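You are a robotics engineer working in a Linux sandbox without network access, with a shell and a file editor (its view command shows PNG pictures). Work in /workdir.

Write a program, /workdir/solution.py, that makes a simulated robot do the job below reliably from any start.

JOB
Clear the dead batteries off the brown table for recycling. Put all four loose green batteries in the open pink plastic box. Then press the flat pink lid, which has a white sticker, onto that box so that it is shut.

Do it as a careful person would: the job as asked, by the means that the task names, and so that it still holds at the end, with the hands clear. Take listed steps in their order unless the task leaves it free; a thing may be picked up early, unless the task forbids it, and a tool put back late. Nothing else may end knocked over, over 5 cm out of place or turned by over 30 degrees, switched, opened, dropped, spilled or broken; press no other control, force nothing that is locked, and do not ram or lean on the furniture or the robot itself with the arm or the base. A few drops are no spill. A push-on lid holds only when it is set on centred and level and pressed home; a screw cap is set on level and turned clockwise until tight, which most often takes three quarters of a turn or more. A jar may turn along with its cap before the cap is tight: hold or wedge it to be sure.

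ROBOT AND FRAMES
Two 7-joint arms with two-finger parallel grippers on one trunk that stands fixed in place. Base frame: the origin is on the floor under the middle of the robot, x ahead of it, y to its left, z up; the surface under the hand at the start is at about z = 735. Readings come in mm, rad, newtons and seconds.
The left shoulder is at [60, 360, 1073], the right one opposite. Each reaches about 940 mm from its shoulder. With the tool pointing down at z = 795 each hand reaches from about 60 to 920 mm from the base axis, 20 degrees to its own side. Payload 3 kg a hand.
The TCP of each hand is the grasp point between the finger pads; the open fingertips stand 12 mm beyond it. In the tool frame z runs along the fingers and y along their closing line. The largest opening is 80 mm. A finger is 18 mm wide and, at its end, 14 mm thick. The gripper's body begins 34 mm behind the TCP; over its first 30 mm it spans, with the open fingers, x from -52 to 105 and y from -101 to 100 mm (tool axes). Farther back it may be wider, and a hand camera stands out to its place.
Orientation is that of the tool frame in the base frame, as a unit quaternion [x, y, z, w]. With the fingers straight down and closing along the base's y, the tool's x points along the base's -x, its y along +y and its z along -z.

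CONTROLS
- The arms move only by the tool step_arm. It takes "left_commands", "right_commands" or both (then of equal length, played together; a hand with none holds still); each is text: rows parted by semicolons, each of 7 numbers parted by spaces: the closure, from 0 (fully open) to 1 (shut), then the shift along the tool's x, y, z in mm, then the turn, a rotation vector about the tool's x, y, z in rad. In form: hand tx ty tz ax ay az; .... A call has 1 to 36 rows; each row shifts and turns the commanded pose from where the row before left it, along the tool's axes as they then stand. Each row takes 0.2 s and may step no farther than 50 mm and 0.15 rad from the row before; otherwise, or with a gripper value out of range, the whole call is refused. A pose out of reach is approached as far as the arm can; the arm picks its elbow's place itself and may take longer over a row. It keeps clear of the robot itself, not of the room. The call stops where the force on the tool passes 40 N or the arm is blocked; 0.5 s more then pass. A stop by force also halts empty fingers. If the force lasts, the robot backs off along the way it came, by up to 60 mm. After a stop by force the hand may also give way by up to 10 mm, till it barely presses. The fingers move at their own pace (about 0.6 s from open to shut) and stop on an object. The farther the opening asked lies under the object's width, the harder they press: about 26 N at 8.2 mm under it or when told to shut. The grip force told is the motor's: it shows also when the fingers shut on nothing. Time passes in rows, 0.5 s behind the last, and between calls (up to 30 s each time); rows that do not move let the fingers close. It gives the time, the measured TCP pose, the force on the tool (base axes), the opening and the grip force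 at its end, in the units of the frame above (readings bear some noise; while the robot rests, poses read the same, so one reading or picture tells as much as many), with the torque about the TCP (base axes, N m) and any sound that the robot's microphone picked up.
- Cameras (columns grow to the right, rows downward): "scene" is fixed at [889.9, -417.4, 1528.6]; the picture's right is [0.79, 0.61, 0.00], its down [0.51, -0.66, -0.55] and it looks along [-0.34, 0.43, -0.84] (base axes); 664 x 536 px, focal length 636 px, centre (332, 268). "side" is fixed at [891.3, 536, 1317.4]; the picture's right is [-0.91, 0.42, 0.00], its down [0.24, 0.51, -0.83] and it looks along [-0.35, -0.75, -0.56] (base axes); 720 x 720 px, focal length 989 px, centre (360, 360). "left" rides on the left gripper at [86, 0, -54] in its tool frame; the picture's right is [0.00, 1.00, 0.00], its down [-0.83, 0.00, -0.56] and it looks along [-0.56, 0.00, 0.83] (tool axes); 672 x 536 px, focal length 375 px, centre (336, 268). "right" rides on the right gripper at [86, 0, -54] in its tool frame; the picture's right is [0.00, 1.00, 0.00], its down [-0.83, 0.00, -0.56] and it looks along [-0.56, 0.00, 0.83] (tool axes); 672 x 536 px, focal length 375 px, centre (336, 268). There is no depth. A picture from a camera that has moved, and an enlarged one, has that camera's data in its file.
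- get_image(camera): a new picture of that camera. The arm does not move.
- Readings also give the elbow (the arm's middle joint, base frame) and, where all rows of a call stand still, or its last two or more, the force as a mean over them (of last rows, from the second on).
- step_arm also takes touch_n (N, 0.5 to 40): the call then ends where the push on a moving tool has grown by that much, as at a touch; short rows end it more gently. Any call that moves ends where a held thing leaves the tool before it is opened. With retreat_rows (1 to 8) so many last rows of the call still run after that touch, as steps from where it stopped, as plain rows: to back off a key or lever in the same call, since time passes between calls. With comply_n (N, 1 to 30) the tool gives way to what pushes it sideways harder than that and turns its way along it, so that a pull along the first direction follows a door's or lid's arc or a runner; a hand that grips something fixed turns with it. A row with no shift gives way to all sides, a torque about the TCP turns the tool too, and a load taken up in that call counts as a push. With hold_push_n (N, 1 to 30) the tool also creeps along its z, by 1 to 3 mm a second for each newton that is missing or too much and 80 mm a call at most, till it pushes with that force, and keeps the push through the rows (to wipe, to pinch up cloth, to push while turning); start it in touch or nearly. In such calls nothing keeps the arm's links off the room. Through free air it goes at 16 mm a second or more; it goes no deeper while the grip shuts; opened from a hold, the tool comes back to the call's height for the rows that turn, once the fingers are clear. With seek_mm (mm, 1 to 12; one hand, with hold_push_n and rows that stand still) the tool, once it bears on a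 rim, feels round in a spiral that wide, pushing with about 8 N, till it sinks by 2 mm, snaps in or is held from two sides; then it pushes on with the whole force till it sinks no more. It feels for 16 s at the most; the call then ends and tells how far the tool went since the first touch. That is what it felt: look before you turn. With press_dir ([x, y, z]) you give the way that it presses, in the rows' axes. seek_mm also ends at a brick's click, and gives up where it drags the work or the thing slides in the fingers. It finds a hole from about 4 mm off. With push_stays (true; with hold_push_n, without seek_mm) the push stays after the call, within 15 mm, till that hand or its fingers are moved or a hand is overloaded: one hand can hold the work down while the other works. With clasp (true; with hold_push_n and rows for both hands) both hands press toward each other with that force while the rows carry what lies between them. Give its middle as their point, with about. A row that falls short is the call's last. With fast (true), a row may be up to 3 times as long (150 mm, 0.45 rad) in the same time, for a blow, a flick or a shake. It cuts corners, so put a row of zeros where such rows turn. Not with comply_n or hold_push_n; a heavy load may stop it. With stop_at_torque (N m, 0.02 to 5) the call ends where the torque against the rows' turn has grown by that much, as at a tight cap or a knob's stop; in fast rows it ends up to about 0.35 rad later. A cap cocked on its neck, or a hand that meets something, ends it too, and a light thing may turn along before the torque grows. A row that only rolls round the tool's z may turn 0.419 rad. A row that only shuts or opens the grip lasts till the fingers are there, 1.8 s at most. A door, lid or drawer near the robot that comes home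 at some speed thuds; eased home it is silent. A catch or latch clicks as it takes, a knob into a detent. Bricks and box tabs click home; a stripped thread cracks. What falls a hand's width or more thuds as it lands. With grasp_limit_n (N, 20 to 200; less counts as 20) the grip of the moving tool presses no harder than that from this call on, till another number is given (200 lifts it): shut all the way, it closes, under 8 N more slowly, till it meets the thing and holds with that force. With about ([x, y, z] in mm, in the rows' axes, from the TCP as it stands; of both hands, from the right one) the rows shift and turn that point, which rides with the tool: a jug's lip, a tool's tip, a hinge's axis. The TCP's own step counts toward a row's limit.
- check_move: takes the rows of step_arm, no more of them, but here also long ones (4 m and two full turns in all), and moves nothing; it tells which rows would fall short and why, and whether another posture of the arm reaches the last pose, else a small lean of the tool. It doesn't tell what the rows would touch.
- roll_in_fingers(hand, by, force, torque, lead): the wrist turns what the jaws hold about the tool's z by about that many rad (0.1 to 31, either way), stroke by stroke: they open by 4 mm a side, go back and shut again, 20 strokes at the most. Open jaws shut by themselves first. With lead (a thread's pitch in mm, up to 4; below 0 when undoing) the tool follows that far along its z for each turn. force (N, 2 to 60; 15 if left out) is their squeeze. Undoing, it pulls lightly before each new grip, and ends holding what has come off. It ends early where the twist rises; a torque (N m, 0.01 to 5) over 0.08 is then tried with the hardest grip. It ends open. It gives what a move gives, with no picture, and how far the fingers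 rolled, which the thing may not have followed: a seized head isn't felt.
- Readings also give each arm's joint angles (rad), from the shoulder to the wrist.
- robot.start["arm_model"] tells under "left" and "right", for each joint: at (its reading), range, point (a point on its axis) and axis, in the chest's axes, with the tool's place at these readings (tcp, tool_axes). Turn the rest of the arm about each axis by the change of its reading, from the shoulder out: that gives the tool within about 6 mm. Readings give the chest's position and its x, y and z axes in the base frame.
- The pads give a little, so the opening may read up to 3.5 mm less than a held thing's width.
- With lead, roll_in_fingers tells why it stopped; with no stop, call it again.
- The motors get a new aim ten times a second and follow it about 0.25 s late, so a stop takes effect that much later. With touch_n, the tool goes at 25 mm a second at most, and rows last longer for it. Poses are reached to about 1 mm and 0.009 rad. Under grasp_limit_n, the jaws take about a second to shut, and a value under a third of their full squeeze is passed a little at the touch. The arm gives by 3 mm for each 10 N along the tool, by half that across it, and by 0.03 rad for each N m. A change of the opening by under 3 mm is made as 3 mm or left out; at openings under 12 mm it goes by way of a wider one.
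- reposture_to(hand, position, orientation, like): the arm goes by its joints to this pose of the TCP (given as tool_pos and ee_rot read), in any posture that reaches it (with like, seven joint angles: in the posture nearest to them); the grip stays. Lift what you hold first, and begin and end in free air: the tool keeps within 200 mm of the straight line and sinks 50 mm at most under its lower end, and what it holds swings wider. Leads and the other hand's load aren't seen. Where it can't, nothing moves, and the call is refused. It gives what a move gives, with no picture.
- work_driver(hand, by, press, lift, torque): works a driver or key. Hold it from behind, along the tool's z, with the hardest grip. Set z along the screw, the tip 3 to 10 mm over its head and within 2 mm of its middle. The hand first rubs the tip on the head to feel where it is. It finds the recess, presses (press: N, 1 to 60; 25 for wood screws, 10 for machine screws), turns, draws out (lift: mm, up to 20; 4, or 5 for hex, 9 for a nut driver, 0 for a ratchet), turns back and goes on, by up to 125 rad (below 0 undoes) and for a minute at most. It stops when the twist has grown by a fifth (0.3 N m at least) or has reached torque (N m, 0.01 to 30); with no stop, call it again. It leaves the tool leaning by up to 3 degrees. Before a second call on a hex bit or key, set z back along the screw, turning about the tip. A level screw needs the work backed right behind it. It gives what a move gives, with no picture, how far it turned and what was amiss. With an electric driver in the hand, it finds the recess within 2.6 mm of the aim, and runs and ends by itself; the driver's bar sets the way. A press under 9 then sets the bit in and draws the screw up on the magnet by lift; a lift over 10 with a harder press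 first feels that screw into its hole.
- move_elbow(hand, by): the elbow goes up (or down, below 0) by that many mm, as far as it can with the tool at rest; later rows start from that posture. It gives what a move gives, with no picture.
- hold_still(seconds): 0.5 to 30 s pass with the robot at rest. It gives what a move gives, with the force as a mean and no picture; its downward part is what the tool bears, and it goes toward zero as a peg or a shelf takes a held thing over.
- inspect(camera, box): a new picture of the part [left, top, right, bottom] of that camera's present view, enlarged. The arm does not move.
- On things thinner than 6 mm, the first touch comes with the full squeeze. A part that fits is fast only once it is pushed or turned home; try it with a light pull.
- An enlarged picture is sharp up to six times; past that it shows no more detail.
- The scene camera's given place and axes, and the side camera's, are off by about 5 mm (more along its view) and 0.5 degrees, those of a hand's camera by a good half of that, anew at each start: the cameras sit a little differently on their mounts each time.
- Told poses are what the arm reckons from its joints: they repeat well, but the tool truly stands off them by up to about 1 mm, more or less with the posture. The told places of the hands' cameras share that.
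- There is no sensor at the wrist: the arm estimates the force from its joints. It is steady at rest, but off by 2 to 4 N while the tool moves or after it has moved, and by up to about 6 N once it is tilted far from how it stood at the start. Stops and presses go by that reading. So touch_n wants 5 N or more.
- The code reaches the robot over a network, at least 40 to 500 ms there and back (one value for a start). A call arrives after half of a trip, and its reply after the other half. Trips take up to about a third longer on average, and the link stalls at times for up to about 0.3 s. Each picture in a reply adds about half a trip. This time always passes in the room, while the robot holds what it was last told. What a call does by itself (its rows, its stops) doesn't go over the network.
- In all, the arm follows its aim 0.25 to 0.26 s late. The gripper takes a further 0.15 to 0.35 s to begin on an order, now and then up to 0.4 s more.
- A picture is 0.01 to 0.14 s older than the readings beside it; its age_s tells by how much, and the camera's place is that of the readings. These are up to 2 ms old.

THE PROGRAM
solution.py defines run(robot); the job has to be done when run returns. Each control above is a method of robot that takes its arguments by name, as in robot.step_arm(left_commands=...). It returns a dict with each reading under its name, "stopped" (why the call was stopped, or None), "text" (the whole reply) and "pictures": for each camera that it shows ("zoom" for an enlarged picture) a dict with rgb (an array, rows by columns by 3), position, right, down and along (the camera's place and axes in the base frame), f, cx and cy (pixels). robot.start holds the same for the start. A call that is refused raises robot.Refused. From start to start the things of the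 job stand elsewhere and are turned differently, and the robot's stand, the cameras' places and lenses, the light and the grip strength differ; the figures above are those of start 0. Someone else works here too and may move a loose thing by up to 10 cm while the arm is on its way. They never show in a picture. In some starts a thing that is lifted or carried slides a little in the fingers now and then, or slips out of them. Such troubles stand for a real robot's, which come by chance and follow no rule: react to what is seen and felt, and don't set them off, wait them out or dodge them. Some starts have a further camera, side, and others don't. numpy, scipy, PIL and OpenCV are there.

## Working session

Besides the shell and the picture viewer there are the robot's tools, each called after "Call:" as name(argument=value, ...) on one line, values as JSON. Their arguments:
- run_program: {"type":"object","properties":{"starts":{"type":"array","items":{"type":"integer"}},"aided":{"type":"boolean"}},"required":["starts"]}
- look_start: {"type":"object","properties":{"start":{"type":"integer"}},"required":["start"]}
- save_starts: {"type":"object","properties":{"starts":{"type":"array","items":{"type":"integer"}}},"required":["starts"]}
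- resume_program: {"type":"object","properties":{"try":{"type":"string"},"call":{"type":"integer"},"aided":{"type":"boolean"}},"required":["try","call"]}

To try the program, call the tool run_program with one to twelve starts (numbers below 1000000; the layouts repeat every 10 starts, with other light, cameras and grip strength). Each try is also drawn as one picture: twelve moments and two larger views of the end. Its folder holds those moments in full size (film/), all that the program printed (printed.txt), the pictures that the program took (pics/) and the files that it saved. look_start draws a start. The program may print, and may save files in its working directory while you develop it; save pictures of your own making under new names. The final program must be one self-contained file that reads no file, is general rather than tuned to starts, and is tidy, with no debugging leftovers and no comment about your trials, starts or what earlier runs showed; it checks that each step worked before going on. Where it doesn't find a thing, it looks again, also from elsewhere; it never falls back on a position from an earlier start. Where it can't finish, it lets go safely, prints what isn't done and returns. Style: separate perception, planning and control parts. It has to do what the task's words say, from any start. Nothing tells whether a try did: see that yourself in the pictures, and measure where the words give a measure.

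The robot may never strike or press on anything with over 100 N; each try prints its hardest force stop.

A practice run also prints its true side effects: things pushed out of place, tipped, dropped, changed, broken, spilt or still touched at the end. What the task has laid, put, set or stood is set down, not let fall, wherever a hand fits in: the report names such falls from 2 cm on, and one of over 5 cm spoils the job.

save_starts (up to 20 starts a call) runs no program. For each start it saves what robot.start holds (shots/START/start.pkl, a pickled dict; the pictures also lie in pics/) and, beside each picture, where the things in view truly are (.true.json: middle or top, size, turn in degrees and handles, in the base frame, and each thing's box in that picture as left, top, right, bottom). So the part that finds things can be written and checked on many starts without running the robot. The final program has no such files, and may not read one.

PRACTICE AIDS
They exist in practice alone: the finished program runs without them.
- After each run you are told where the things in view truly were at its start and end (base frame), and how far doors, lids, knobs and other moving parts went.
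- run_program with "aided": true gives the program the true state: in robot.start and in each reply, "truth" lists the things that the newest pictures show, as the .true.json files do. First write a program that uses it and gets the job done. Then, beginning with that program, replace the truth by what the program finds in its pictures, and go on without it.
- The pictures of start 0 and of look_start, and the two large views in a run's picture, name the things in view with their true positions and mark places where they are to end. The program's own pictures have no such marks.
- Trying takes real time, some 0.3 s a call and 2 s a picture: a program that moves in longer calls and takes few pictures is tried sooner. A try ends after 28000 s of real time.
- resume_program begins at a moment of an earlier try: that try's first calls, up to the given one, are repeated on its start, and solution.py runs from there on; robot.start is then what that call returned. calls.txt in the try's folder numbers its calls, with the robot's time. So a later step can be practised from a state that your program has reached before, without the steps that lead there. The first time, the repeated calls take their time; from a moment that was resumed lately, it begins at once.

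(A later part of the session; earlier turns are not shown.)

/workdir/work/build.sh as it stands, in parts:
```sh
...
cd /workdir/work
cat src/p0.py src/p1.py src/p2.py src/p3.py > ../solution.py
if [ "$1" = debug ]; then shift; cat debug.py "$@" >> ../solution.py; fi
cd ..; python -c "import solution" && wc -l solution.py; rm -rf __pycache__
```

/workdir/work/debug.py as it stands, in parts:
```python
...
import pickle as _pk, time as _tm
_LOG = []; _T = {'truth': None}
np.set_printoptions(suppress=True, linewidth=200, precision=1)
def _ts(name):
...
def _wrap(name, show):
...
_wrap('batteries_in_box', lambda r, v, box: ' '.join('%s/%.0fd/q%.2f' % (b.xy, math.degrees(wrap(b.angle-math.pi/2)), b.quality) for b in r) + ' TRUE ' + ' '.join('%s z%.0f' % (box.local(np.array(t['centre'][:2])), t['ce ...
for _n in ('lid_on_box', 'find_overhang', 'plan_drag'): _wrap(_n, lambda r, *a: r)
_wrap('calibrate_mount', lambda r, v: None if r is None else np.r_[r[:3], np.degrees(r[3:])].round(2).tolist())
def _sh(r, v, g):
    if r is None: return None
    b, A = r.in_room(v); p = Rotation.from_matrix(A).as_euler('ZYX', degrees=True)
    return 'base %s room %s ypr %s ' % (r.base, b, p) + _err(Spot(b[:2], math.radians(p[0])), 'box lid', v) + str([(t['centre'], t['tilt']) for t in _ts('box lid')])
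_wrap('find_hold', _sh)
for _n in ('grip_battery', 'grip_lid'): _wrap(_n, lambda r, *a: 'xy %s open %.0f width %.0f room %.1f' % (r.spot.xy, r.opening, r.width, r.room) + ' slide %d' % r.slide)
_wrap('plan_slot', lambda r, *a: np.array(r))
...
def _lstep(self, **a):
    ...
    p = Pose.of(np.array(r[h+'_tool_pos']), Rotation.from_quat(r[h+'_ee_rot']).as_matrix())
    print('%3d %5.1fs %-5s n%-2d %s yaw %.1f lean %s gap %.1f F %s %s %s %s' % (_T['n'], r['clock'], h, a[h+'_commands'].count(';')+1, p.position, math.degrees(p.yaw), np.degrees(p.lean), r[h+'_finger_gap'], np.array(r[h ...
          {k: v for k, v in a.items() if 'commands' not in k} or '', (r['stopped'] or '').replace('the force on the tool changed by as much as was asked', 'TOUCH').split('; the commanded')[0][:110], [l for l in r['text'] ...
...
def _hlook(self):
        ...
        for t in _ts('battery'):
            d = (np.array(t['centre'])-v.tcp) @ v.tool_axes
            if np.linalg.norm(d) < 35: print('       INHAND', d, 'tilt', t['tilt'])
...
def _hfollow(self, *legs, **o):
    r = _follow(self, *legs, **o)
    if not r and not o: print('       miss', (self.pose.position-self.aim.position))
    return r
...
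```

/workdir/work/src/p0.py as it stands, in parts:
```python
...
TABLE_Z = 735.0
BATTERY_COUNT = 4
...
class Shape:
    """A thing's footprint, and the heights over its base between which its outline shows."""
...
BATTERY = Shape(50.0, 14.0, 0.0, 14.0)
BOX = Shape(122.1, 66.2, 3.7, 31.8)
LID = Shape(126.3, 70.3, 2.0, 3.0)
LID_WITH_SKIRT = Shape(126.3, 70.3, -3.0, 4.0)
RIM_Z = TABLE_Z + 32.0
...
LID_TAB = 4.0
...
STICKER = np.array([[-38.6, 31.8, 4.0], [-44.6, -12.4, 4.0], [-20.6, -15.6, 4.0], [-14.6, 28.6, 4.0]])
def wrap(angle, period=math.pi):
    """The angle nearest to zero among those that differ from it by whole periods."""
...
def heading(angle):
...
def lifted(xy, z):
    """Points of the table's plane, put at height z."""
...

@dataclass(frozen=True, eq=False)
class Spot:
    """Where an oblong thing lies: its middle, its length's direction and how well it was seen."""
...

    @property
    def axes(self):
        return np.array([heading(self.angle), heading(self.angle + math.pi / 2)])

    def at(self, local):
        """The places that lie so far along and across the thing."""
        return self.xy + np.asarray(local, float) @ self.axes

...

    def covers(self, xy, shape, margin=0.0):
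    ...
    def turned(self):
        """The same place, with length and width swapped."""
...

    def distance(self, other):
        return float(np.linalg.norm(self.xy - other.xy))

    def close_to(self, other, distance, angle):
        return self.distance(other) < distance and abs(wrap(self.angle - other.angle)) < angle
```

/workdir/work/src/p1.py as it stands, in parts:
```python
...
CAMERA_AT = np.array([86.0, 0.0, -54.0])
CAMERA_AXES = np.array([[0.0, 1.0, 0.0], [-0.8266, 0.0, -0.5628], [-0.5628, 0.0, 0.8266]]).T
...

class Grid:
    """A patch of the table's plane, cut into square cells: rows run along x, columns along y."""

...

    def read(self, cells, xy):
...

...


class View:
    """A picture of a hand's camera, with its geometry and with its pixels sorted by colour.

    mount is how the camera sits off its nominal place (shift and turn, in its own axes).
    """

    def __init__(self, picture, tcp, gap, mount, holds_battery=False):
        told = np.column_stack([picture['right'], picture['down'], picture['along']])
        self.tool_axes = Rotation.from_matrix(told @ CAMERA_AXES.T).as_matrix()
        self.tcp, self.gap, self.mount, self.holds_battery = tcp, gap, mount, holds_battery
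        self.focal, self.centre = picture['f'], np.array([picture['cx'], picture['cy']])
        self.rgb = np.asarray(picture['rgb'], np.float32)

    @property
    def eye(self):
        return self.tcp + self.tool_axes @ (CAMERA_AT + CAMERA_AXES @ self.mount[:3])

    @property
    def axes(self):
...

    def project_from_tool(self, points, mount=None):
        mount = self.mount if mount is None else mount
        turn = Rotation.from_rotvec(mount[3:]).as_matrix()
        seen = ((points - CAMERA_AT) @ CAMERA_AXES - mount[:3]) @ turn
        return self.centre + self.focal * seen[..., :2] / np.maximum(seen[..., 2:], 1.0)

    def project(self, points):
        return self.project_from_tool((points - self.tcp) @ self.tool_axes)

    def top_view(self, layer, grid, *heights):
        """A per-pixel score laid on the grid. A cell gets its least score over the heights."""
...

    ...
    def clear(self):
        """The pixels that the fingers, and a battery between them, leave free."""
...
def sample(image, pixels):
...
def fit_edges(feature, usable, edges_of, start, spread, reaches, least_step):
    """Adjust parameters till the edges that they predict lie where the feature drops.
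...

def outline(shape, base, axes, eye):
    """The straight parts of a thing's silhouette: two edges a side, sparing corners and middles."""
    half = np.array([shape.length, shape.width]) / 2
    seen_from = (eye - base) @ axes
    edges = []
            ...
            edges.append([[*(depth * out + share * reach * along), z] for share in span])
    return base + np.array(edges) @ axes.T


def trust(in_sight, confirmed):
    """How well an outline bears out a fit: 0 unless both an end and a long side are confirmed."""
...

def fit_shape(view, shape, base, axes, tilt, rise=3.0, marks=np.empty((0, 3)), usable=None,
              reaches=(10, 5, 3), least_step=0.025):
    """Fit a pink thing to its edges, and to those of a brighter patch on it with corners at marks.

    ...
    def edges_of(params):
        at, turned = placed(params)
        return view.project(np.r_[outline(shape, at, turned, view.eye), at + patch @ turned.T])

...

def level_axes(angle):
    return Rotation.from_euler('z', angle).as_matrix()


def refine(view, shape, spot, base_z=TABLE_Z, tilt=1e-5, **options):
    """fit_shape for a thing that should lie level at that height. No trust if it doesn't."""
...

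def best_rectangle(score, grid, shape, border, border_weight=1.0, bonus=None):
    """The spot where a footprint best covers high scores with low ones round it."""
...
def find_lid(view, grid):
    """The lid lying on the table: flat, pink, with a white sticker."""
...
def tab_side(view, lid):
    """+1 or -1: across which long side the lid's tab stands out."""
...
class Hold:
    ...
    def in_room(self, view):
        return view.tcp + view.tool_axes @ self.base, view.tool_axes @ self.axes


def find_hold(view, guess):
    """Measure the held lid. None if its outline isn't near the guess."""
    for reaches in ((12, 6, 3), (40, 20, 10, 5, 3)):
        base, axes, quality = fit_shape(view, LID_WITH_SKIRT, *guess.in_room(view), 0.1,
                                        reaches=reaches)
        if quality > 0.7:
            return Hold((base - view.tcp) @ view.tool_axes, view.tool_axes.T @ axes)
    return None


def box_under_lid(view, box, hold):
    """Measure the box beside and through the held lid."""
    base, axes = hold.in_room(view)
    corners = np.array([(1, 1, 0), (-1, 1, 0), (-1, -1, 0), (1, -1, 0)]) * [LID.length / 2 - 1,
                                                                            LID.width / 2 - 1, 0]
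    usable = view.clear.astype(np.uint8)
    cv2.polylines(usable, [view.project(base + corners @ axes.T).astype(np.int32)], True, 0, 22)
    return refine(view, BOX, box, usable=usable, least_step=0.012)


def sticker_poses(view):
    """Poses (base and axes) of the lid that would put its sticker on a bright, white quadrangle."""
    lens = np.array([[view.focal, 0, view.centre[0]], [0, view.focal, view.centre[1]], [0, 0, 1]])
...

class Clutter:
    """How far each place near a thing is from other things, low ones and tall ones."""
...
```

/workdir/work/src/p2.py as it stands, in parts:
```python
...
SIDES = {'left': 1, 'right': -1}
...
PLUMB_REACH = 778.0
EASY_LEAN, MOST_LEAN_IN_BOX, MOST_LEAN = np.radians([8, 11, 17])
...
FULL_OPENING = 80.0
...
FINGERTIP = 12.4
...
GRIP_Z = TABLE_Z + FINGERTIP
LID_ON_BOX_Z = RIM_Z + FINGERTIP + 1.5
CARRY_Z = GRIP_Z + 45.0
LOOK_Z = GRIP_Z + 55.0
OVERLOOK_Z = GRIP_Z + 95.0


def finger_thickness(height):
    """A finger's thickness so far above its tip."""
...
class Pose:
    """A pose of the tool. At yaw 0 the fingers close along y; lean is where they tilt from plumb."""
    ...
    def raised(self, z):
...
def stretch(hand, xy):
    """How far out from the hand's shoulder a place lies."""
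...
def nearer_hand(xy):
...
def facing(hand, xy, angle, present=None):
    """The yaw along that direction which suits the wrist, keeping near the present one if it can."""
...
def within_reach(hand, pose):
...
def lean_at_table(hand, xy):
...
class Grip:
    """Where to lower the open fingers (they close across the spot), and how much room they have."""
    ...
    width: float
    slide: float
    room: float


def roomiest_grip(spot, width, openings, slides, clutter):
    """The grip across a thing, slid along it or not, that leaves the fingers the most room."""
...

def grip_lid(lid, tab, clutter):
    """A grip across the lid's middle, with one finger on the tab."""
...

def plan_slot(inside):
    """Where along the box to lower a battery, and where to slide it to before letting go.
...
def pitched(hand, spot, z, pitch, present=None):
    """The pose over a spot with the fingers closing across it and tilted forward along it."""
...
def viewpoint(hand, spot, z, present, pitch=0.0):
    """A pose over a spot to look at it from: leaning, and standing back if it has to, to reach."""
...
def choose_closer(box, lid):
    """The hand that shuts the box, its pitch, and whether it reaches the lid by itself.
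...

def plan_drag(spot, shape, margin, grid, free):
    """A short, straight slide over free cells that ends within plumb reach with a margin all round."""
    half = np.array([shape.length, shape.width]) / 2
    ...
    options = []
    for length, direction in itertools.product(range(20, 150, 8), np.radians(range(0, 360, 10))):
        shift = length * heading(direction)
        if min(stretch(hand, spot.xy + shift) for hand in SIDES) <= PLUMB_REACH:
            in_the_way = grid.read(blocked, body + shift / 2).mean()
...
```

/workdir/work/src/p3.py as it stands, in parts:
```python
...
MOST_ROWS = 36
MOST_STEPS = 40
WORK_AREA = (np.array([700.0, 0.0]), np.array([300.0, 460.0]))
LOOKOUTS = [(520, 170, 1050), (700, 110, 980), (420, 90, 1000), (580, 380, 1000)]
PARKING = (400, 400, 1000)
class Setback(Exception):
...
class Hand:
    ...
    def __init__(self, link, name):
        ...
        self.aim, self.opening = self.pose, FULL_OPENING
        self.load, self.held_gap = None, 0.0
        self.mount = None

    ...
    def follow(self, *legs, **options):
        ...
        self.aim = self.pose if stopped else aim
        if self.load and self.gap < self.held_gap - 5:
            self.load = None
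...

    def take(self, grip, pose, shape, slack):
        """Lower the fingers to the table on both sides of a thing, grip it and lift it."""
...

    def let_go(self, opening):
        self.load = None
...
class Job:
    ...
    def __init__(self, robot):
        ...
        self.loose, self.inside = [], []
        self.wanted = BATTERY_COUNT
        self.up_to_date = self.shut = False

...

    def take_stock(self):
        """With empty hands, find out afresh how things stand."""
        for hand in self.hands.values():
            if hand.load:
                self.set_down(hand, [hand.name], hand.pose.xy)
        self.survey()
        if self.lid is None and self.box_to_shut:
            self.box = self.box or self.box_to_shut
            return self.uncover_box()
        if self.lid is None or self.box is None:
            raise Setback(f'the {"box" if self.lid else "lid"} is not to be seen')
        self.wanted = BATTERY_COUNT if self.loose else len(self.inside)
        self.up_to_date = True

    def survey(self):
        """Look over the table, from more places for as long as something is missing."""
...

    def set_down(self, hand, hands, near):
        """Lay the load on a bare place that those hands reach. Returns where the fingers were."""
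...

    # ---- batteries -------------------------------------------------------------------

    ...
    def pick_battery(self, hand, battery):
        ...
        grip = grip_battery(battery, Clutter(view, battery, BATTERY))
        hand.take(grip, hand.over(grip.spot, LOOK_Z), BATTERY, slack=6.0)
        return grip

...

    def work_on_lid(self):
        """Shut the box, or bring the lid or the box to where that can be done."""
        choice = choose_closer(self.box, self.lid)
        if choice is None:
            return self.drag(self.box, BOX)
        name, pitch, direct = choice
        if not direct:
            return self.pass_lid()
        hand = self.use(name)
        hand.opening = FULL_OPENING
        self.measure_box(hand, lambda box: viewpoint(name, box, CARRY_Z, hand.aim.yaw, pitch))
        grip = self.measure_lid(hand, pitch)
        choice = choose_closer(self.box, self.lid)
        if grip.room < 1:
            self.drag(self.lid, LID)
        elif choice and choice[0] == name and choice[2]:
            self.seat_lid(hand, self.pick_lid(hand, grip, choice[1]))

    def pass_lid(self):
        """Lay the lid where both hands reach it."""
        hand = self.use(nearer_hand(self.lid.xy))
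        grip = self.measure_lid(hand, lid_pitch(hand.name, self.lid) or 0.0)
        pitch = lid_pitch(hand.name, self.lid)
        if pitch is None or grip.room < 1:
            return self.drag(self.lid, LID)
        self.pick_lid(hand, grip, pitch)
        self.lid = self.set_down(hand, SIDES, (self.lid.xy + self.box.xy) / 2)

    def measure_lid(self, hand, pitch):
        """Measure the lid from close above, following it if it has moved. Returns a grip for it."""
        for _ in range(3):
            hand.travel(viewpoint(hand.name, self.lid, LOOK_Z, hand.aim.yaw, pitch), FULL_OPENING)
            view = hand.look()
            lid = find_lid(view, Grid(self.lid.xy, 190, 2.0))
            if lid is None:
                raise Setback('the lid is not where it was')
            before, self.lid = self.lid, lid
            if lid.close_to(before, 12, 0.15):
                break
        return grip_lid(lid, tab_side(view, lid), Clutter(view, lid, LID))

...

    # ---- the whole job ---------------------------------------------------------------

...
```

```bash
cd /workdir/work; python - <<'E'
def sub(f,a,b):
    s=open(f).read(); assert s.count(a)==1,(f,a,s.count(a)); open(f,'w').write(s.replace(a,b))
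def between(f,a,b,new):
    s=open(f).read(); i=s.index(a); j=s.index(b,i); open(f,'w').write(s[:i]+new+s[j:])
sub('src/p0.py','Shape(126.3, 70.3, -3.0, 4.0)','Shape(126.0, 70.0, -3.0, 3.0)')
sub('src/p0.py','''        return self.distance(other) < distance and abs(wrap(self.angle - other.angle)) < angle
''','''        return self.distance(other) < distance and abs(wrap(self.angle - other.angle)) < angle


@dataclass(frozen=True, eq=False)
class Frame:
    """How a thing sits in space: the middle of its base, and its axes as columns."""
    base: np.ndarray
    axes: np.ndarray

    @classmethod
    def level(cls, spot, z):
        return cls(lifted(spot.xy, z), Rotation.from_euler('z', spot.angle).as_matrix())

    @property
    def spot(self):
        return Spot(self.base[:2], math.atan2(self.axes[1, 0], self.axes[0, 0]))

    def lies_level_at(self, z):
        return abs(self.base[2] - z) < 9 and self.axes[2, 2] > math.cos(0.12)

    def at(self, local):
        return self.base + local @ self.axes.T

    def local(self, points):
        return (points - self.base) @ self.axes

    def relative(self, other):
        """The other frame, as seen from this one."""
        return Frame(self.local(other.base), self.axes.T @ other.axes)

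    def carrying(self, relative):
        """Where a frame is that rides on this one."""
        return Frame(self.at(relative.base), self.axes @ relative.axes)
''')
P='src/p1.py'
between(P,'        told = np.column_stack','    def project_from_tool','''        told = np.column_stack([picture['right'], picture['down'], picture['along']])
        self.tool = Frame(tcp, Rotation.from_matrix(told @ CAMERA_AXES.T).as_matrix())
        self.gap, self.mount, self.holds_battery = gap, mount, holds_battery
        self.focal, self.centre = picture['f'], np.array([picture['cx'], picture['cy']])
        self.rgb = np.asarray(picture['rgb'], np.float32)

    @property
    def camera(self):
        return self.tool.carrying(camera_on_tool(self.mount))

''')
between(P,'    def project_from_tool','    def top_view','''    def project_from_tool(self, points, mount=None):
        seen = camera_on_tool(self.mount if mount is None else mount).local(points)
        return self.centre + self.focal * seen[..., :2] / np.maximum(seen[..., 2:], 1.0)

    def project(self, points):
        return self.project_from_tool(self.tool.local(points))

''')
sub(P,'''class Grid:
''','''def camera_on_tool(mount):
    """mount is how the camera sits off its nominal place: a shift and a turn, in its own axes."""
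    off = Frame(mount[:3], Rotation.from_rotvec(mount[3:]).as_matrix())
    return Frame(CAMERA_AT, CAMERA_AXES).carrying(off)


class Grid:
''')
sub(P,'''    """A picture of a hand's camera, with its geometry and with its pixels sorted by colour.

    mount is how the camera sits off its nominal place (shift and turn, in its own axes).
    """
''','''    """A picture of a hand's camera, with its geometry and with its pixels sorted by colour."""
''')
sub(P,'def outline(shape, base, axes, eye):','def outline(shape, frame, eye):')
sub(P,'seen_from = (eye - base) @ axes','seen_from = frame.local(eye)')
sub(P,'return base + np.array(edges) @ axes.T','return frame.at(np.array(edges))')
between(P,'def fit_shape','def best_rectangle','''def fit_shape(view, shape, guess, tilt, rise=3.0, marks=np.empty((0, 3)), usable=None,
              reaches=(10, 5, 3), least_step=0.025):
    """Fit a pink thing to its edges, and to those of a brighter patch on it with corners at marks.

    tilt and rise are how far it may well lean and lie off the guess.
    Returns its frame and the trust in that.
    """
    patch = np.stack([marks + share * (np.roll(marks, -1, 0) - marks) for share in (0.1, 0.9)], 1)
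    eye = view.camera.base

    def placed(params):
        return Frame(guess.base + params[:3], Rotation.from_rotvec(params[3:]).as_matrix() @ guess.axes)

    def edges_of(params):
        frame = placed(params)
        return view.project(np.r_[outline(shape, frame, eye), frame.at(patch)])

    params, *support = fit_edges(view.plastic, view.clear if usable is None else usable, edges_of,
                                 np.zeros(6), np.array([20, 20, rise, tilt, tilt, 0.3]),
                                 reaches, least_step)
    return placed(params), trust(*support)


def refine(view, shape, spot, tilt=1e-5, **options):
    """fit_shape for a thing that should lie level on the table. No trust if it doesn't."""
    frame, quality = fit_shape(view, shape, Frame.level(spot, TABLE_Z), tilt, **options)
    return replace(frame.spot, quality=quality * frame.lies_level_at(TABLE_Z))


''')
s=open(P).read().replace('view.eye','view.camera.base'); open(P,'w').write(s)
between(P,'@dataclass(frozen=True, eq=False)\nclass Hold','def sticker_poses','''def find_hold(view, guess):
    """The held lid's frame relative to the tool. None if its outline isn't near the guess."""
    for reaches in ((12, 6, 3), (40, 20, 10, 5, 3)):
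        lid, quality = fit_shape(view, LID_WITH_SKIRT, view.tool.carrying(guess), 0.1, reaches=reaches)
        if quality > 0.7:
            return view.tool.relative(lid)
    return None


def box_under_lid(view, box, hold):
    """Measure the box beside and through the held lid."""
    half = [LID.length / 2 - 1, LID.width / 2 - 1, 0]
    corners = view.tool.carrying(hold).at(np.array([(1, 1, 0), (-1, 1, 0), (-1, -1, 0), (1, -1, 0)]) * half)
    usable = view.clear.astype(np.uint8)
    cv2.polylines(usable, [view.project(corners).astype(np.int32)], True, 0, 22)
    return refine(view, BOX, box, usable=usable, least_step=0.012)


''')
sub(P,'''"""Poses (base and axes) of the lid that''','''"""Frames of the lid that''')
sub(P,'def sticker_poses','def sticker_frames')
between(P,'                    yield (view.camera.base','class Clutter','''                    turn = Rotation.from_rotvec(turn[:, 0]).as_matrix()
                    yield view.camera.carrying(Frame(shift[:, 0], turn))


def find_lid_by_box(view, box):
    """The lid's frame, however it lies on, against or beside the box. Else None."""
    face = lifted(Grid((0, 0), np.array([LID.length, LID.width]) / 2 - 5, 5.0).xy, LID.high)

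    def doubt(lid):
        """High where the picture isn't pink, and a little where the box explains the pink as well."""
        pink = sample(1.0 * (view.pink | view.white), view.project(lid.at(face)))
        return 1 - pink.mean() + 0.25 * box.covers(lid.at(face)[..., :2], BOX).mean()

    options = []
    for lid in sticker_frames(view):
        near = lid.spot.distance(box) < 200 and abs(lid.base[2] - TABLE_Z - 10) < 45
        if near and lid.axes[2, 2] > 0.6 and doubt(lid) < 0.6:
            lid, quality = fit_shape(view, LID_WITH_SKIRT, lid, 0.15, rise=15.0, marks=STICKER,
                                     reaches=(12, 6, 3))
            if quality > 0.65:
                options.append((doubt(lid) - 0.3 * quality, lid))
    return min(options, key=lambda option: option[0])[1] if options else None


''')
P='src/p2.py'
sub(P,'''def finger_thickness''','''def level_axes(angle):
    return Rotation.from_euler('z', angle).as_matrix()


def finger_thickness''')
sub(P,'''    def distance(self, other):
        return float(np.linalg.norm(self.position''','''    @property
    def frame(self):
        return Frame(self.position, self.axes)

    def distance(self, other):
        return float(np.linalg.norm(self.position''')
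between(P,'def grip_lid','def plan_slot','''def lid_grip(lid, tab):
    """The grip across the lid's middle, with one finger on the tab."""
    middle = Spot(lid.at((0, tab * LID_TAB / 2)), lid.angle)
    return Grip(middle, FULL_OPENING, LID.width + LID_TAB)


def grip_lid(lid, tab, clutter):
    grip = lid_grip(lid, tab)
    return roomiest_grip(grip.spot, grip.width, (grip.opening,), (0,), clutter)


''')
sub(P,'''    slide: float
    room: float
''','''    slide: float = 0.0
    room: float = 0.0
''')
sub(P,'''def plan_drag(spot, shape, margin, grid, free):
    """A short, straight slide over free cells that ends within plumb reach with a margin all round."""''','''def plan_drag(spot, shape, margin, hands, grid, free):
    """A short slide over free cells to where one of the hands reaches plumb, with a margin round."""''')
sub(P,'min(stretch(hand, spot.xy + shift) for hand in SIDES) <= PLUMB_REACH','min(stretch(hand, spot.xy + shift) for hand in hands) <= PLUMB_REACH - (shape is LID) * 12')
sub(P,'range(20, 150, 8)','range(20, 220, 8)')

P='src/p3.py'
sub(P,'''        self.load, self.held_gap = None, 0.0
''','''        self.load, self.least_gap = None, 0.0
''')
sub(P,'self.load and self.gap < self.held_gap - 5','self.load and self.gap < self.least_gap')
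between(P,'    def take(self','    def let_go','''    def take(self, grip, pose, shape, z=TABLE_Z):
        """Lower the fingers on both sides of a thing that lies at that height, grip it and lift it.

        The lid is held by a sliver of the pads. The fingers go right down for it, and are asked to
        close only a little under its width, so that they don't flick it away if it slips.
        Returns the tool's pose at the grip.
        """
        slack, lift, closed = (2.5, 0.0, grip.width - 4.5) if shape is LID else (6.0, 0.8, 0.0)
        self.opening = grip.opening
        self.move(pose.raised(z + FINGERTIP + 40))
        if self.touch_table(pose, slack, z) > slack:
            raise Setback('a finger came down on something')
        self.ease_off(lift)
        self.set_opening(closed)
        self.least_gap = max(grip.width - 6.5, closed + 1.2)
        if not self.least_gap < self.gap < grip.width + 3:
            self.let_go(grip.opening)
            raise Setback('the fingers missed')
        self.load, gripped_at = shape, self.pose
        self.rise()
        return gripped_at

''')
sub(P,'hand.take(grip, hand.over(grip.spot, LOOK_Z), BATTERY, slack=6.0)\n','hand.take(grip, hand.over(grip.spot, LOOK_Z), BATTERY)\n        self.bare |= battery.covers(self.table.xy, BATTERY, 20)\n')
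between(P,'    def take_stock','    def survey','''    def take_stock(self):
        """With empty hands, find out afresh how things stand."""
        for hand in self.hands.values():
            if hand.load:
                self.set_down(hand, [hand.name], hand.pose.xy)
        if self.box_to_shut and self.recover_lid():
            return
        self.survey()
        if self.lid is None or self.box is None:
            raise Setback(f'the {"box" if self.lid else "lid"} is not to be seen')
        self.wanted = BATTERY_COUNT if self.loose else len(self.inside)
        self.up_to_date = True

''')
between(P,'    def set_down','    # ---- batteries','''    def free_cells(self):
        free = self.bare.copy()
        for spot, shape in [(self.box, BOX), (self.lid, LID), *((each, BATTERY) for each in self.loose)]:
            if spot:
                free &= ~spot.covers(self.table.xy, shape, 3)
        return free

    def set_down(self, hand, hands, near):
        """Lay the load on a bare place that those hands reach. Returns where the fingers were."""
        radius = 80.0 if hand.load is LID else 45.0
        pitch = hand.aim.lean @ heading(hand.aim.yaw) if hand.load is LID else 0.0
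        for _ in range(3):
            xy = free_place(self.table, self.free_cells(), radius, hands, near)
            spot = Spot(hand.aim.xy if xy is None else xy, 0.0)
            pose = pitched(hand.name, spot, CARRY_Z, pitch)
            hand.travel(pose)
            self.bare &= np.linalg.norm(self.table.xy - spot.xy, axis=-1) > radius - 15
            if hand.touch_table(pose, slack=8.0) <= 8.0:
                break
        hand.ease_off(1.0)
        hand.let_go(min(hand.gap + 10, FULL_OPENING))
        return spot

    def drag(self, spot, shape, hands=SIDES, z=TABLE_Z):
        """Slide the box or the lid to where one of those hands reaches it and has room round it."""
        free = self.free_cells() | spot.covers(self.table.xy, shape, 10)
        if shape is LID:
            free &= ~self.box.covers(self.table.xy, BOX, 3)
        shift = plan_drag(spot, shape, 30.0 if shape is LID else 5.0, hands, self.table, free)
        if shift is None:
            raise Setback('something lies far out of reach')
        start = leading_point(spot, shape, shift) if z == TABLE_Z else spot.xy
        leans = {name: max(lean_at_table(name, start), lean_at_table(name, start + shift))
                 for name in SIDES}
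        hand = self.use(min(SIDES, key=lambda name: (leans[name], stretch(name, start))))
        pose = Pose(start, CARRY_Z + z - TABLE_Z, facing(hand.name, start, spot.turned().angle))
        self.up_to_date = False
        hand.travel(hand.reaching(pose, leans[hand.name], MOST_LEAN), opening=0.0)
        hand.touch_table(hand.aim, slack=8.0, z=z)
        hand.drag(shift)

''')
between(P,'    def work_on_lid','    # ---- the whole job','''    def work_on_lid(self):
        """Shut the box, or bring the lid or the box to where that can be done."""
        choice = choose_closer(self.box, self.lid)
        if choice is None:
            return self.drag(self.box, BOX)
        name, pitch, direct = choice
        if not direct:
            return self.drag(self.lid, LID, [name])
        hand = self.use(name)
        hand.opening = FULL_OPENING
        self.measure_box(hand, lambda box: viewpoint(name, box, CARRY_Z, hand.aim.yaw, pitch))
        grip = self.measure_lid(hand, pitch)
        choice = choose_closer(self.box, self.lid)
        if grip.room < 1:
            self.drag(self.lid, LID, [name])
        elif choice and choice[0] == name and choice[2]:
            self.seat_lid(hand, self.pick_lid(hand, grip, choice[1], TABLE_Z))

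    def measure_lid(self, hand, pitch):
        """Measure the lid from close above, following it if it has moved. Returns a grip for it."""
        for _ in range(3):
            hand.travel(viewpoint(hand.name, self.lid, LOOK_Z, hand.aim.yaw, pitch), FULL_OPENING)
            view = hand.look()
            lid = find_lid(view, Grid(self.lid.xy, 190, 2.0))
            if lid is None:
                raise Setback('the lid is not where it was')
            before, self.lid = self.lid, lid
            if lid.close_to(before, 12, 0.15):
                break
        return grip_lid(lid, tab_side(view, lid), Clutter(view, lid, LID))

    def pick_lid(self, hand, grip, pitch, z):
        """Take the lid from that height. Returns how it sits in the hand."""
        self.box_to_shut = self.box
        pose = hand.take(grip, pitched(hand.name, grip.spot, CARRY_Z, pitch, hand.aim.yaw), LID, z)
        guess = pose.frame.relative(Frame.level(Spot(self.lid.xy, pose.yaw), z))
        self.bare |= self.lid.covers(self.table.xy, LID, 12)
        self.lid = None
        return find_hold(hand.look(), guess) or guess

    def seat(self, hand, hold, offset=0.0):
        box = replace(self.box, xy=self.box.at((offset, 0)))
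        pose = seating_pose(hand.name, box, hold, hand.aim.yaw)
        if pose is None:
            raise Setback(f'the box is out of reach of the {hand.name} hand')
        return pose

    def line_up(self, hand, hold):
        """Hold the lid over the box and measure both, following the box if it has shifted."""
        for _ in range(3):
            hand.travel(self.seat(hand, hold).raised(CARRY_Z + 3))
            view = hand.look()
            hold = find_hold(view, hold) or hold
            box = box_under_lid(view, self.box, hold)
            if box.quality < 0.3:
                break
            if box.close_to(self.box, 1.5, 0.025):
                return hold
            self.box = self.box_to_shut = box
        raise Setback('the box is not where it was')

    def seat_lid(self, hand, hold):
        """Set the lid on the rim and press it home, trying a little to each side if it won't go."""
        for offset in (0.0, 1.5, -1.5):
            hold = self.line_up(hand, hold)
            seat = self.seat(hand, hold, offset)
            hand.move(seat.raised(seat.z + 7), within=1.2)
            self.link.sounds.clear()
            if abs(hand.touch_down(seat, slack=4.0)) <= 4.0 and hand.press():
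                self.shut = True
                hand.let_go(FULL_OPENING)
                return self.check_shut(hand)
        raise Setback('the lid does not snap on')

    def look_by_box(self, hand, spot, z, pitch=0.0):
        hand.travel(viewpoint(hand.name, spot, z, hand.aim.yaw, pitch), FULL_OPENING)
        return find_lid_by_box(hand.look(), self.box)

    def check_shut(self, hand):
        lid = self.look_by_box(hand, self.box, OVERLOOK_Z)
        if lid and lid.base[2] < RIM_Z - 12:
            self.shut = False
            raise Setback('the lid has not stayed on the box')

    def recover_lid(self):
        """Deal with a lid that has fallen on or against the box. Returns whether there is one.

        A lid that lies level on the rim is taken and set on anew; any other is slid off.
        """
        self.box = self.box_to_shut
        name, pitch, _ = choose_closer(self.box, self.box) or (nearer_hand(self.box.xy), 0.0, False)
        hand = self.use(name)
        lid = (self.look_by_box(hand, self.box, SEARCH_Z)
               or self.look_by_box(hand, self.box.turned(), SEARCH_Z))
        if lid is None or lid.lies_level_at(TABLE_Z):
            return False
        self.lid = lid.spot
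        reached = within_reach(name, pitched(name, self.lid, LID_ON_BOX_Z - 8, pitch))
        if lid.lies_level_at(RIM_Z) and reached and self.retakes < MOST_RETAKES:
            self.retakes += 1
            self.lid = (self.look_by_box(hand, self.lid, OVERLOOK_Z, pitch) or lid).spot
            self.seat_lid(hand, self.pick_lid(hand, lid_grip(self.lid, 1), pitch, RIM_Z))
        else:
            self.retakes = 0
            self.drag(self.lid, LID, z=lid.base[2] + LID.high)
        return True

''')
sub(P,'MOST_STEPS = 40\n','MOST_STEPS = 40\nMOST_RETAKES = 3\n')
sub(P,'        self.wanted = BATTERY_COUNT\n        self.up','        self.wanted, self.retakes = BATTERY_COUNT, 0\n        self.up')
sub('src/p2.py','OVERLOOK_Z = GRIP_Z + 95.0\n','OVERLOOK_Z = GRIP_Z + 95.0\nSEARCH_Z = GRIP_Z + 165.0\n')

D='debug.py'
s=open(D).read().replace('view.tool_axes','view.tool.axes').replace('v.tool_axes','v.tool.axes').replace('v.tcp','v.tool.base')
s=s.replace("_LOG = []; _T","""import builtins as _bi
def print(*a):
    txt = ' '.join(str(x) for x in a)
    with open('log.txt', 'a') as f: f.write(txt + '\\n')
    if not txt[:4].strip().isdigit() and not txt.startswith(' '): _bi.print(_T.get('n'), txt)
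_LOG = []; _T""")
s=s.replace("for _n in ('lid_on_box', 'find_overhang', 'plan_drag')","for _n in ('plan_drag',)")
s=s.replace("b, A = r.in_room(v);","F = v.tool.carrying(r); b, A = F.base, F.axes;")
s=s.replace("_wrap('find_hold', _sh)","""_wrap('find_hold', _sh)
_wrap('find_lid_by_box', lambda r, v, box: '%s TRUE %s' % (r and (r.base, Rotation.from_matrix(r.axes).as_euler('ZYX', degrees=True)), [(t['centre'], t['yaw'], t['tilt']) for t in _ts('box lid') + _ts('plastic box')]))""")
s=s.replace("if not r and not o: print('       miss', (self.pose.position-self.aim.position))","if not r and not o and self.pose.distance(self.aim) > 1.8: print('       miss', (self.pose.position-self.aim.position))")
s=s.replace("gap %.1f F %s","gap %.1f/%.0fN F %s").replace("r[h+'_finger_gap'], np.array","r[h+'_finger_gap'], r[h+'_gripper_force'], np.array")
open(D,'w').write(s)
E
grep -n "tool_axes\|\.tcp\|Hold\|in_room" src/*.py; ./build.sh debug; python -m pyflakes ../solution.py 2>/dev/null | head
```

```text
src/p3.py:453:        """Hold the lid over the box and measure both, following the box if it has shifted."""
1494 solution.py
```

Call:
run_program(starts=[30,20], aided=true)

```text
start 30: the program ran to its end; ended at 248 s after 147 calls; force stops 0; side effects: none; picture: runs/014_start30/film.png
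truly, at the start (base frame, mm): battery middle [647.0, -209.0, 742.0], turned -70.0 degrees; plastic box middle [756.0, -105.0, 751.0], turned 170.0 degrees; battery middle [641.0, 77.0, 742.0], turned -20.0 degrees; battery middle [783.0, -198.0, 742.0], turned -45.0 degrees; battery middle [595.0, -20.0, 742.0], turned -90.0 degrees; box lid middle [778.0, 100.0, 737.0], turned -90.0 degrees; cross screwdriver middle [800.0, 260.0, 750.0], turned -20.0 degrees
truly, at the end (base frame, mm): battery middle [807.0, -114.0, 746.0], turned 171.0 degrees; plastic box middle [757.0, -105.0, 751.0], turned 170.0 degrees; battery middle [770.0, -107.0, 746.0], turned -10.0 degrees; battery middle [731.0, -100.0, 746.0], turned -10.0 degrees; battery middle [793.0, -110.0, 746.0], turned -10.0 degrees
95 Looking again, because something slipped out of the right hand.
115 Looking again, because something slipped out of the right hand.
147 Done.

start 20: the program ran to its end; ended at 243 s after 143 calls; force stops 0; side effects: none; picture: runs/014_start20/film.png
truly, at the start (base frame, mm): battery middle [646.0, -209.0, 742.0], turned -70.0 degrees; plastic box middle [756.0, -105.0, 751.0], turned 170.0 degrees; battery middle [641.0, 76.0, 742.0], turned -20.0 degrees; battery middle [783.0, -198.0, 742.0], turned -45.0 degrees; battery middle [595.0, -20.0, 742.0], turned -90.0 degrees; box lid middle [778.0, 100.0, 737.0], turned -90.0 degrees; cross screwdriver middle [800.0, 260.0, 750.0], turned -20.0 degrees
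truly, at the end (base frame, mm): battery middle [808.0, -114.0, 746.0], turned -10.0 degrees; plastic box middle [758.0, -105.0, 751.0], turned 170.0 degrees; battery middle [766.0, -106.0, 746.0], turned -10.0 degrees; battery middle [732.0, -100.0, 746.0], turned -10.0 degrees; battery middle [794.0, -112.0, 746.0], turned -10.0 degrees
95 Looking again, because something slipped out of the right hand.
143 Done.
```

```bash
cd /workdir; awk '/^ 7[2-9] /{f=1} f' runs/014_start30/log.txt | cut -c1-210 | sed -n '1,105p'; echo; awk '/^ 9[0-9] /{f=1} f' runs/014_start20/log.txt | cut -c1-210 | head -22
```

```text
 72 111.7s right n15 [ 398.9 -399.2  997.9] yaw -0.1 lean [ 0.2 -0.2] gap 18.2/0N F [ 1.2 -0.2 -0.5]   
       miss [-1.1  0.8 -2.1]
 73 115.7s left  n16 [762.8  91.3 793.1] yaw 0.2 lean [-0.1 -0.1] gap 0.0/18N F [-0.8  0.3  1.6]   
 74 119.6s left  n19 [763.7  91.  751.2] yaw 0.2 lean [-0.1 -0.1] gap 0.0/18N F [1.1 0.3 1.2] {'touch_n': 6.0} stopped in row 16 (left hand): TOUCH 
 75 124.0s left  n19 [678.4  60.6 751. ] yaw 0.2 lean [ 0.2 -0.2] gap 0.0/18N F [2.  3.5 8.2] {'hold_push_n': 7.0}  
 76 125.5s left  n4  [675.8  60.3 787.6] yaw 0.2 lean [0. 0.] gap 0.0/18N F [ 0.6  0.4 -0.3]   
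       miss [-0.9  0.6 -4.8]
 77 126.5s left  n2  [675.7  60.7 791.9] yaw 0.2 lean [0. 0.] gap 0.0/18N F [-0.1  1.  -1.1]   
 78 129.3s left  n11 [ 519.8  171.  1050.8] yaw 0.0 lean [0.2 0.1] gap 80.0/0N F [-0.3  0.4 -0.9]   
 79 LOOK left
       find_lid (694.3,70.5,89.4d q1.00) err[2.7 1.5 0.4d]
       find_box (751.4,-100.6,170.0d q1.00) err[5.6 4.4 -0.0d]
       loose_batteries 
 80 133.1s right n9  [ 519.7 -169.1 1050.2] yaw 0.3 lean [-0.   0.1] gap 80.0/0N F [-0.8 -0.1 -0.1]   
 81 LOOK right
       find_lid (693.6,67.6,89.2d q1.00) err[3.4 -1.3 0.2d]
       loose_batteries 
 82 136.3s left  n9  [400.9 401.  999.9] yaw -0.1 lean [-0.1  0. ] gap 80.0/0N F [ 0.7  0.5 -0.4]   
 83 139.6s right n12 [ 750.9 -100.5  842. ] yaw 79.9 lean [0.  0.2] gap 80.0/0N F [0.4 0.1 0. ]   
 84 LOOK right
       find_box (757.0,-105.2,169.9d q1.00) err[0.2 -0.0 -0.1d]
       batteries_in_box [26.8 -0.1]/0d/q0.94 [-13.1  -0.1]/0d/q0.93 [-37.  -1.]/-1d/q0.85 [-51.9  -0.6]/0d/q0.86 TRUE [-50.8  -0.1] z746 [-13.1  -0.5] z746 [26.5 -0.6] z746 [-36.3  -1.6] z746
       choose_closer ('right', 0.0, np.True_)
 85 143.6s right n14 [ 756.8 -104.8  793. ] yaw -9.8 lean [-0.2  0.4] gap 80.0/0N F [ 0.4 -0.6  0. ]   
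 86 LOOK right
       find_box (757.7,-105.6,170.0d q1.00) err[-0.8 -0.5 0.0d]
 87 147.6s right n15 [694.5  70.6 802.3] yaw 89.7 lean [-0.  -0.2] gap 80.0/0N F [ 0.7  0.2 -0.6]   
 88 LOOK right
       find_lid (696.8,69.6,89.5d q0.93) err[-0.7 0.2 0.5d]
       grip_lid xy [694.8  69.7] open 80 width 74 room 2.9 slide 0
       choose_closer ('right', 0.0, np.True_)
 89 149.1s right n2  [694.7  70.3 787.4] yaw 89.5 lean [-0.  -0.2] gap 80.0/0N F [-0.3  0.6 -0.4]   
 90 152.6s right n16 [694.8  70.6 747.2] yaw 89.5 lean [-0.  -0.2] gap 80.0/0N F [-0.8 -0.1  1.8] {'touch_n': 6.0} stopped in row 14 (right hand): TOUCH 
 91 153.4s right n1  [694.8  70.6 747.2] yaw 89.5 lean [-0.  -0.2] gap 80.0/0N F [-0.8  0.   1.3]   
 92 154.7s right n1  [694.8  70.6 747.2] yaw 89.5 lean [-0.  -0.2] gap 73.2/18N F [-0.9 -0.2  1.3]   
 93 156.1s right n4  [695.   69.6 792.4] yaw 89.5 lean [-0.1 -0.2] gap 73.2/18N F [ 0.5 -0.4 -1.1]   
 94 LOOK right
       find_hold base [ 0.7 -2.  12.6] room [697.   68.9 779.8] ypr [89.4  0.   0.9] (697.0,68.9,89.4d q0.00) err[0.1 0.0 -0.6d][([695.0, 69.0, 782.0], 1)]
       seating_pose (array([ 758.7, -103.6,  779.6]), -9.9, array([-0.3, -0.8]))
 95 158.1s right n15 [724.   -7.8 793.6] yaw 44.8 lean [-0.4 -0. ] gap 65.2/0N F [-0.5  0.8 -0.6]  stopped in row 7 (right hand): the held thing left the tool 
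Looking again, because something slipped out of the right hand.
       choose_closer ('right', 0.0, np.True_)
 96 160.5s right n9  [ 757.2 -105.7  912.9] yaw -10.1 lean [-0.2 -0.2] gap 80.0/0N F [ 0.6 -0.3 -0.2]   
 97 LOOK right
       find_lid_by_box None TRUE [([706.0, 17.0, 737.0], -127.0, 1), ([757.0, -105.0, 751.0], 170.0, 0)]
 98 164.3s right n14 [ 757.5 -105.8  912.9] yaw 79.9 lean [ 0.1 -0.2] gap 80.0/0N F [ 0.8  0.5 -0.3]   
 99 LOOK right
       find_lid_by_box (array([706. ,  20.2, 730.3]), array([52.8, -0.1, -0.5])) TRUE [([706.0, 17.0, 737.0], -127.0, 1), ([757.0, -105.0, 751.0], 170.0, 0)]
100 167.8s right n12 [ 519.3 -170.7 1049.9] yaw -0.0 lean [0.3 0.2] gap 80.0/0N F [0.6 1.1 0. ]   
101 LOOK right
       find_lid (703.5,14.8,53.1d q1.00) err[4.1 -1.0 0.1d]
       find_box (754.7,-105.1,169.9d q1.00) err[2.3 -0.1 -0.1d]
       loose_batteries 
102 171.5s left  n9  [ 521.   170.  1049.9] yaw -0.1 lean [-0.2  0. ] gap 80.0/0N F [1.2 1.  0.3]   
103 LOOK left
       find_lid (705.7,16.9,53.2d q0.99) err[1.9 1.1 0.2d]
       loose_batteries 
104 175.0s left  n9  [ 400.6  400.2 1000.2] yaw -0.1 lean [-0.1  0. ] gap 80.0/0N F [ 1.5  1.  -0.3]   
105 178.2s right n12 [ 754.1 -105.3  842.1] yaw 79.9 lean [0.  0.2] gap 80.0/0N F [-0.1  0.9 -0.4]   
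106 LOOK right
       find_box (756.9,-105.2,170.0d q0.97) err[0.2 0.0 0.0d]
       batteries_in_box [26.5 -0.4]/1d/q0.94 [-13.4  -0.6]/0d/q0.94 [-37.4  -0.7]/-1d/q0.86 [-52.2  -0.2]/0d/q0.84 TRUE [-50.8  -0. ] z746 [-13.2  -0.5] z746 [26.4 -0.6] z746 [-36.4  -1.5] z746
       choose_closer ('right', 0.0, np.True_)
107 182.3s right n14 [ 757.3 -104.9  793. ] yaw -10.1 lean [-0.  -0.1] gap 80.0/0N F [-0.8  0.7  0. ]   
108 LOOK right
       find_box (757.4,-105.5,170.1d q1.00) err[-0.5 -0.5 0.1d]
109 185.3s right n10 [703.4  14.8 802.6] yaw 53.1 lean [-0.3  0. ] gap 80.0/0N F [ 0.7 -1.  -0.1]   
110 LOOK right
       find_lid (707.6,16.1,53.1d q0.90) err[-0.2 0.2 0.1d]
       grip_lid xy [706.   17.3] open 80 width 74 room 2.9 slide 0
       choose_closer ('right', 0.0, np.True_)
111 186.8s right n2  [706.   17.2 787.6] yaw 53.0 lean [0.2 0.1] gap 80.0/0N F [ 1.  -0.4  0. ]   
112 190.4s right n16 [705.8  17.4 747.1] yaw 53.1 lean [0.1 0.1] gap 80.0/0N F [ 0.2 -0.9  0.5] {'touch_n': 6.0} stopped in row 15 (right hand): TOUCH 
113 191.2s right n1  [705.8  17.3 747.1] yaw 53.1 lean [0.1 0.1] gap 80.0/0N F [ 0.1 -0.9  0.5]   
114 192.4s right n1  [705.8  17.3 747.1] yaw 53.1 lean [0.1 0.1] gap 73.2/18N F [ 0.3 -0.9  0.7]   
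115 193.9s right n4  [705.6  17.  793.1] yaw 53.1 lean [ 0.1 -0.2] gap 65.5/0N F [ 0.8  0.6 -0.9]  stopped in row 4 (right hand): the held thing left the tool 
Looking again, because something slipped out of the right hand.
       choose_closer ('right', 0.0, np.True_)
116 196.7s right n10 [ 757.4 -105.3  912.1] yaw -10.0 lean [-0.1 -0.2] gap 80.0/0N F [ 0.4 -0.3 -0.9]   
117 LOOK right
       find_lid_by_box None TRUE [([701.0, 21.0, 737.0], -127.0, 1), ([757.0, -105.0, 751.0], 170.0, 0)]
118 200.3s right n14 [ 757.5 -105.4  912.3] yaw 80.0 lean [0.1 0.1] gap 80.0/0N F [0.6 0.6 0.4]   
119 LOOK right
       find_lid_by_box (array([701. ,  24.2, 730.4]), array([53. , -0.1, -0.5])) TRUE [([701.0, 21.0, 737.0], -127.0, 1), ([757.0, -105.0, 751.0], 170.0, 0)]
120 203.9s right n12 [ 519.2 -170.1 1049.6] yaw -0.3 lean [0.  0.1] gap 80.0/0N F [ 0.6 -0.1 -1.1]   
121 LOOK right
       find_lid (698.5,18.3,53.2d q1.00) err[4.1 -1.5 0.2d]
       find_box (754.6,-105.4,169.9d q1.00) err[2.4 -0.4 -0.1d]
       loose_batteries 
122 207.5s left  n9  [ 520.4  168.3 1050. ] yaw -0.1 lean [-0.2  0.1] gap 80.0/0N F [ 0.6  1.8 -0.4]   
123 LOOK left
       find_lid (700.5,20.5,53.4d q0.99) err[2.1 0.7 0.4d]
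       loose_batteries 
124 210.8s left  n9  [400.3 399.9 999.8] yaw -0.1 lean [-0.1 -0.1] gap 80.0/0N F [ 0.3  0.6 -1.8]   
125 213.8s right n12 [ 754.  -105.4  841. ] yaw 80.1 lean [-0.1 -0.1] gap 80.0/0N F [-0.7  0.5 -0.1]   
126 LOOK right
       find_box (756.8,-105.1,170.0d q0.98) err[0.2 0.2 -0.0d]
       batteries_in_box [26.7  0.1]/1d/q0.94 [-13.3  -0.1]/-0d/q0.94 [-49.3  -0.2]/0d/q0.86 [-34.5  -0.7]/-1d/q0.81 TRUE [-51.  -0.] z746 [-13.4  -0.5] z746 [26.3 -0.6] z746 [-36.5  -1.5] z746
       choose_closer ('right', 0.0, np.True_)
127 217.9s right n14 [ 756.7 -104.7  791.9] yaw -10.1 lean [0.  0.3] gap 80.0/0N F [-0.6  0.5 -0.2]   
128 LOOK right
       find_box (757.4,-105.5,169.9d q1.00) err[-0.5 -0.4 -0.1d]
129 220.9s right n10 [698.6  18.8 802.2] yaw 53.6 lean [0. 0.] gap 80.0/0N F [-0.1 -0.3  0.2]   
130 LOOK right
       find_lid (702.2,20.1,53.2d q0.89) err[-0.0 0.4 0.2d]

 90 155.3s right n16 [694.9  68.7 747.2] yaw 90.0 lean [ 0.  -0.2] gap 80.0/0N F [ 0.7 -0.7  0.2] {'touch_n': 6.0} stopped in row 14 (right hand): TOUCH 
 91 156.1s right n1  [694.9  68.6 747.2] yaw 90.0 lean [ 0. -0.] gap 80.0/0N F [ 0.6 -0.8  0.1]   
 92 157.2s right n1  [695.   68.6 747.2] yaw 90.0 lean [ 0. -0.] gap 73.1/19N F [ 0.7 -0.8  0.2]   
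 93 158.6s right n4  [694.4  68.8 792. ] yaw 90.0 lean [ 0.  -0.2] gap 73.1/18N F [ 1.1  0.7 -3.2]   
 94 LOOK right
       find_hold base [-0.6 -2.  12.5] room [696.4  69.3 779.5] ypr [89.8  0.3  0.8] (696.4,69.3,89.8d q0.00) err[-1.3 0.6 -0.2d][([695.0, 68.0, 782.0], 1)]
       seating_pose (array([ 757.7, -102.9,  779.5]), -9.8, array([ 0.1, -0.9]))
 95 161.6s right n15 [743.9 -66.8 794.5] yaw 11.5 lean [ 0.  -0.5] gap 70.2/0N F [ 2.6  0.6 -0.6]  stopped in row 12 (right hand): the held thing left the tool 
Looking again, because something slipped out of the right hand.
       choose_closer ('right', 0.0, np.True_)
 96 163.3s right n5  [ 758.3 -105.4  912.4] yaw -9.9 lean [0.1 0.1] gap 80.0/0N F [ 1.6 -0.6 -2. ]   
 97 LOOK right
       find_lid_by_box (array([725.1, -24.7, 731.7]), array([-1.2,  1.4,  2.1])) TRUE [([724.0, -24.0, 737.0], 179.0, 1), ([758.0, -105.0, 751.0], 170.0, 0)]
 98 166.4s right n10 [ 520.4 -170.1 1049.8] yaw 0.0 lean [0.1 0.2] gap 80.0/0N F [ 3.8  0.2 -0.5]   
 99 LOOK right
       find_lid (720.5,-26.3,-1.2d q0.97) err[3.4 -0.3 -0.2d]
       find_box (755.4,-104.9,170.0d q0.88) err[2.6 0.1 -0.0d]
       loose_batteries 
100 170.2s left  n9  [ 520.2  168.7 1049.8] yaw 0.1 lean [-0.1  0.3] gap 80.0/0N F [-0.9 -0.7 -0.6]   
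101 LOOK left
       find_lid (721.8,-24.8,-1.3d q1.00) err[2.2 1.2 -0.3d]
       loose_batteries 
```

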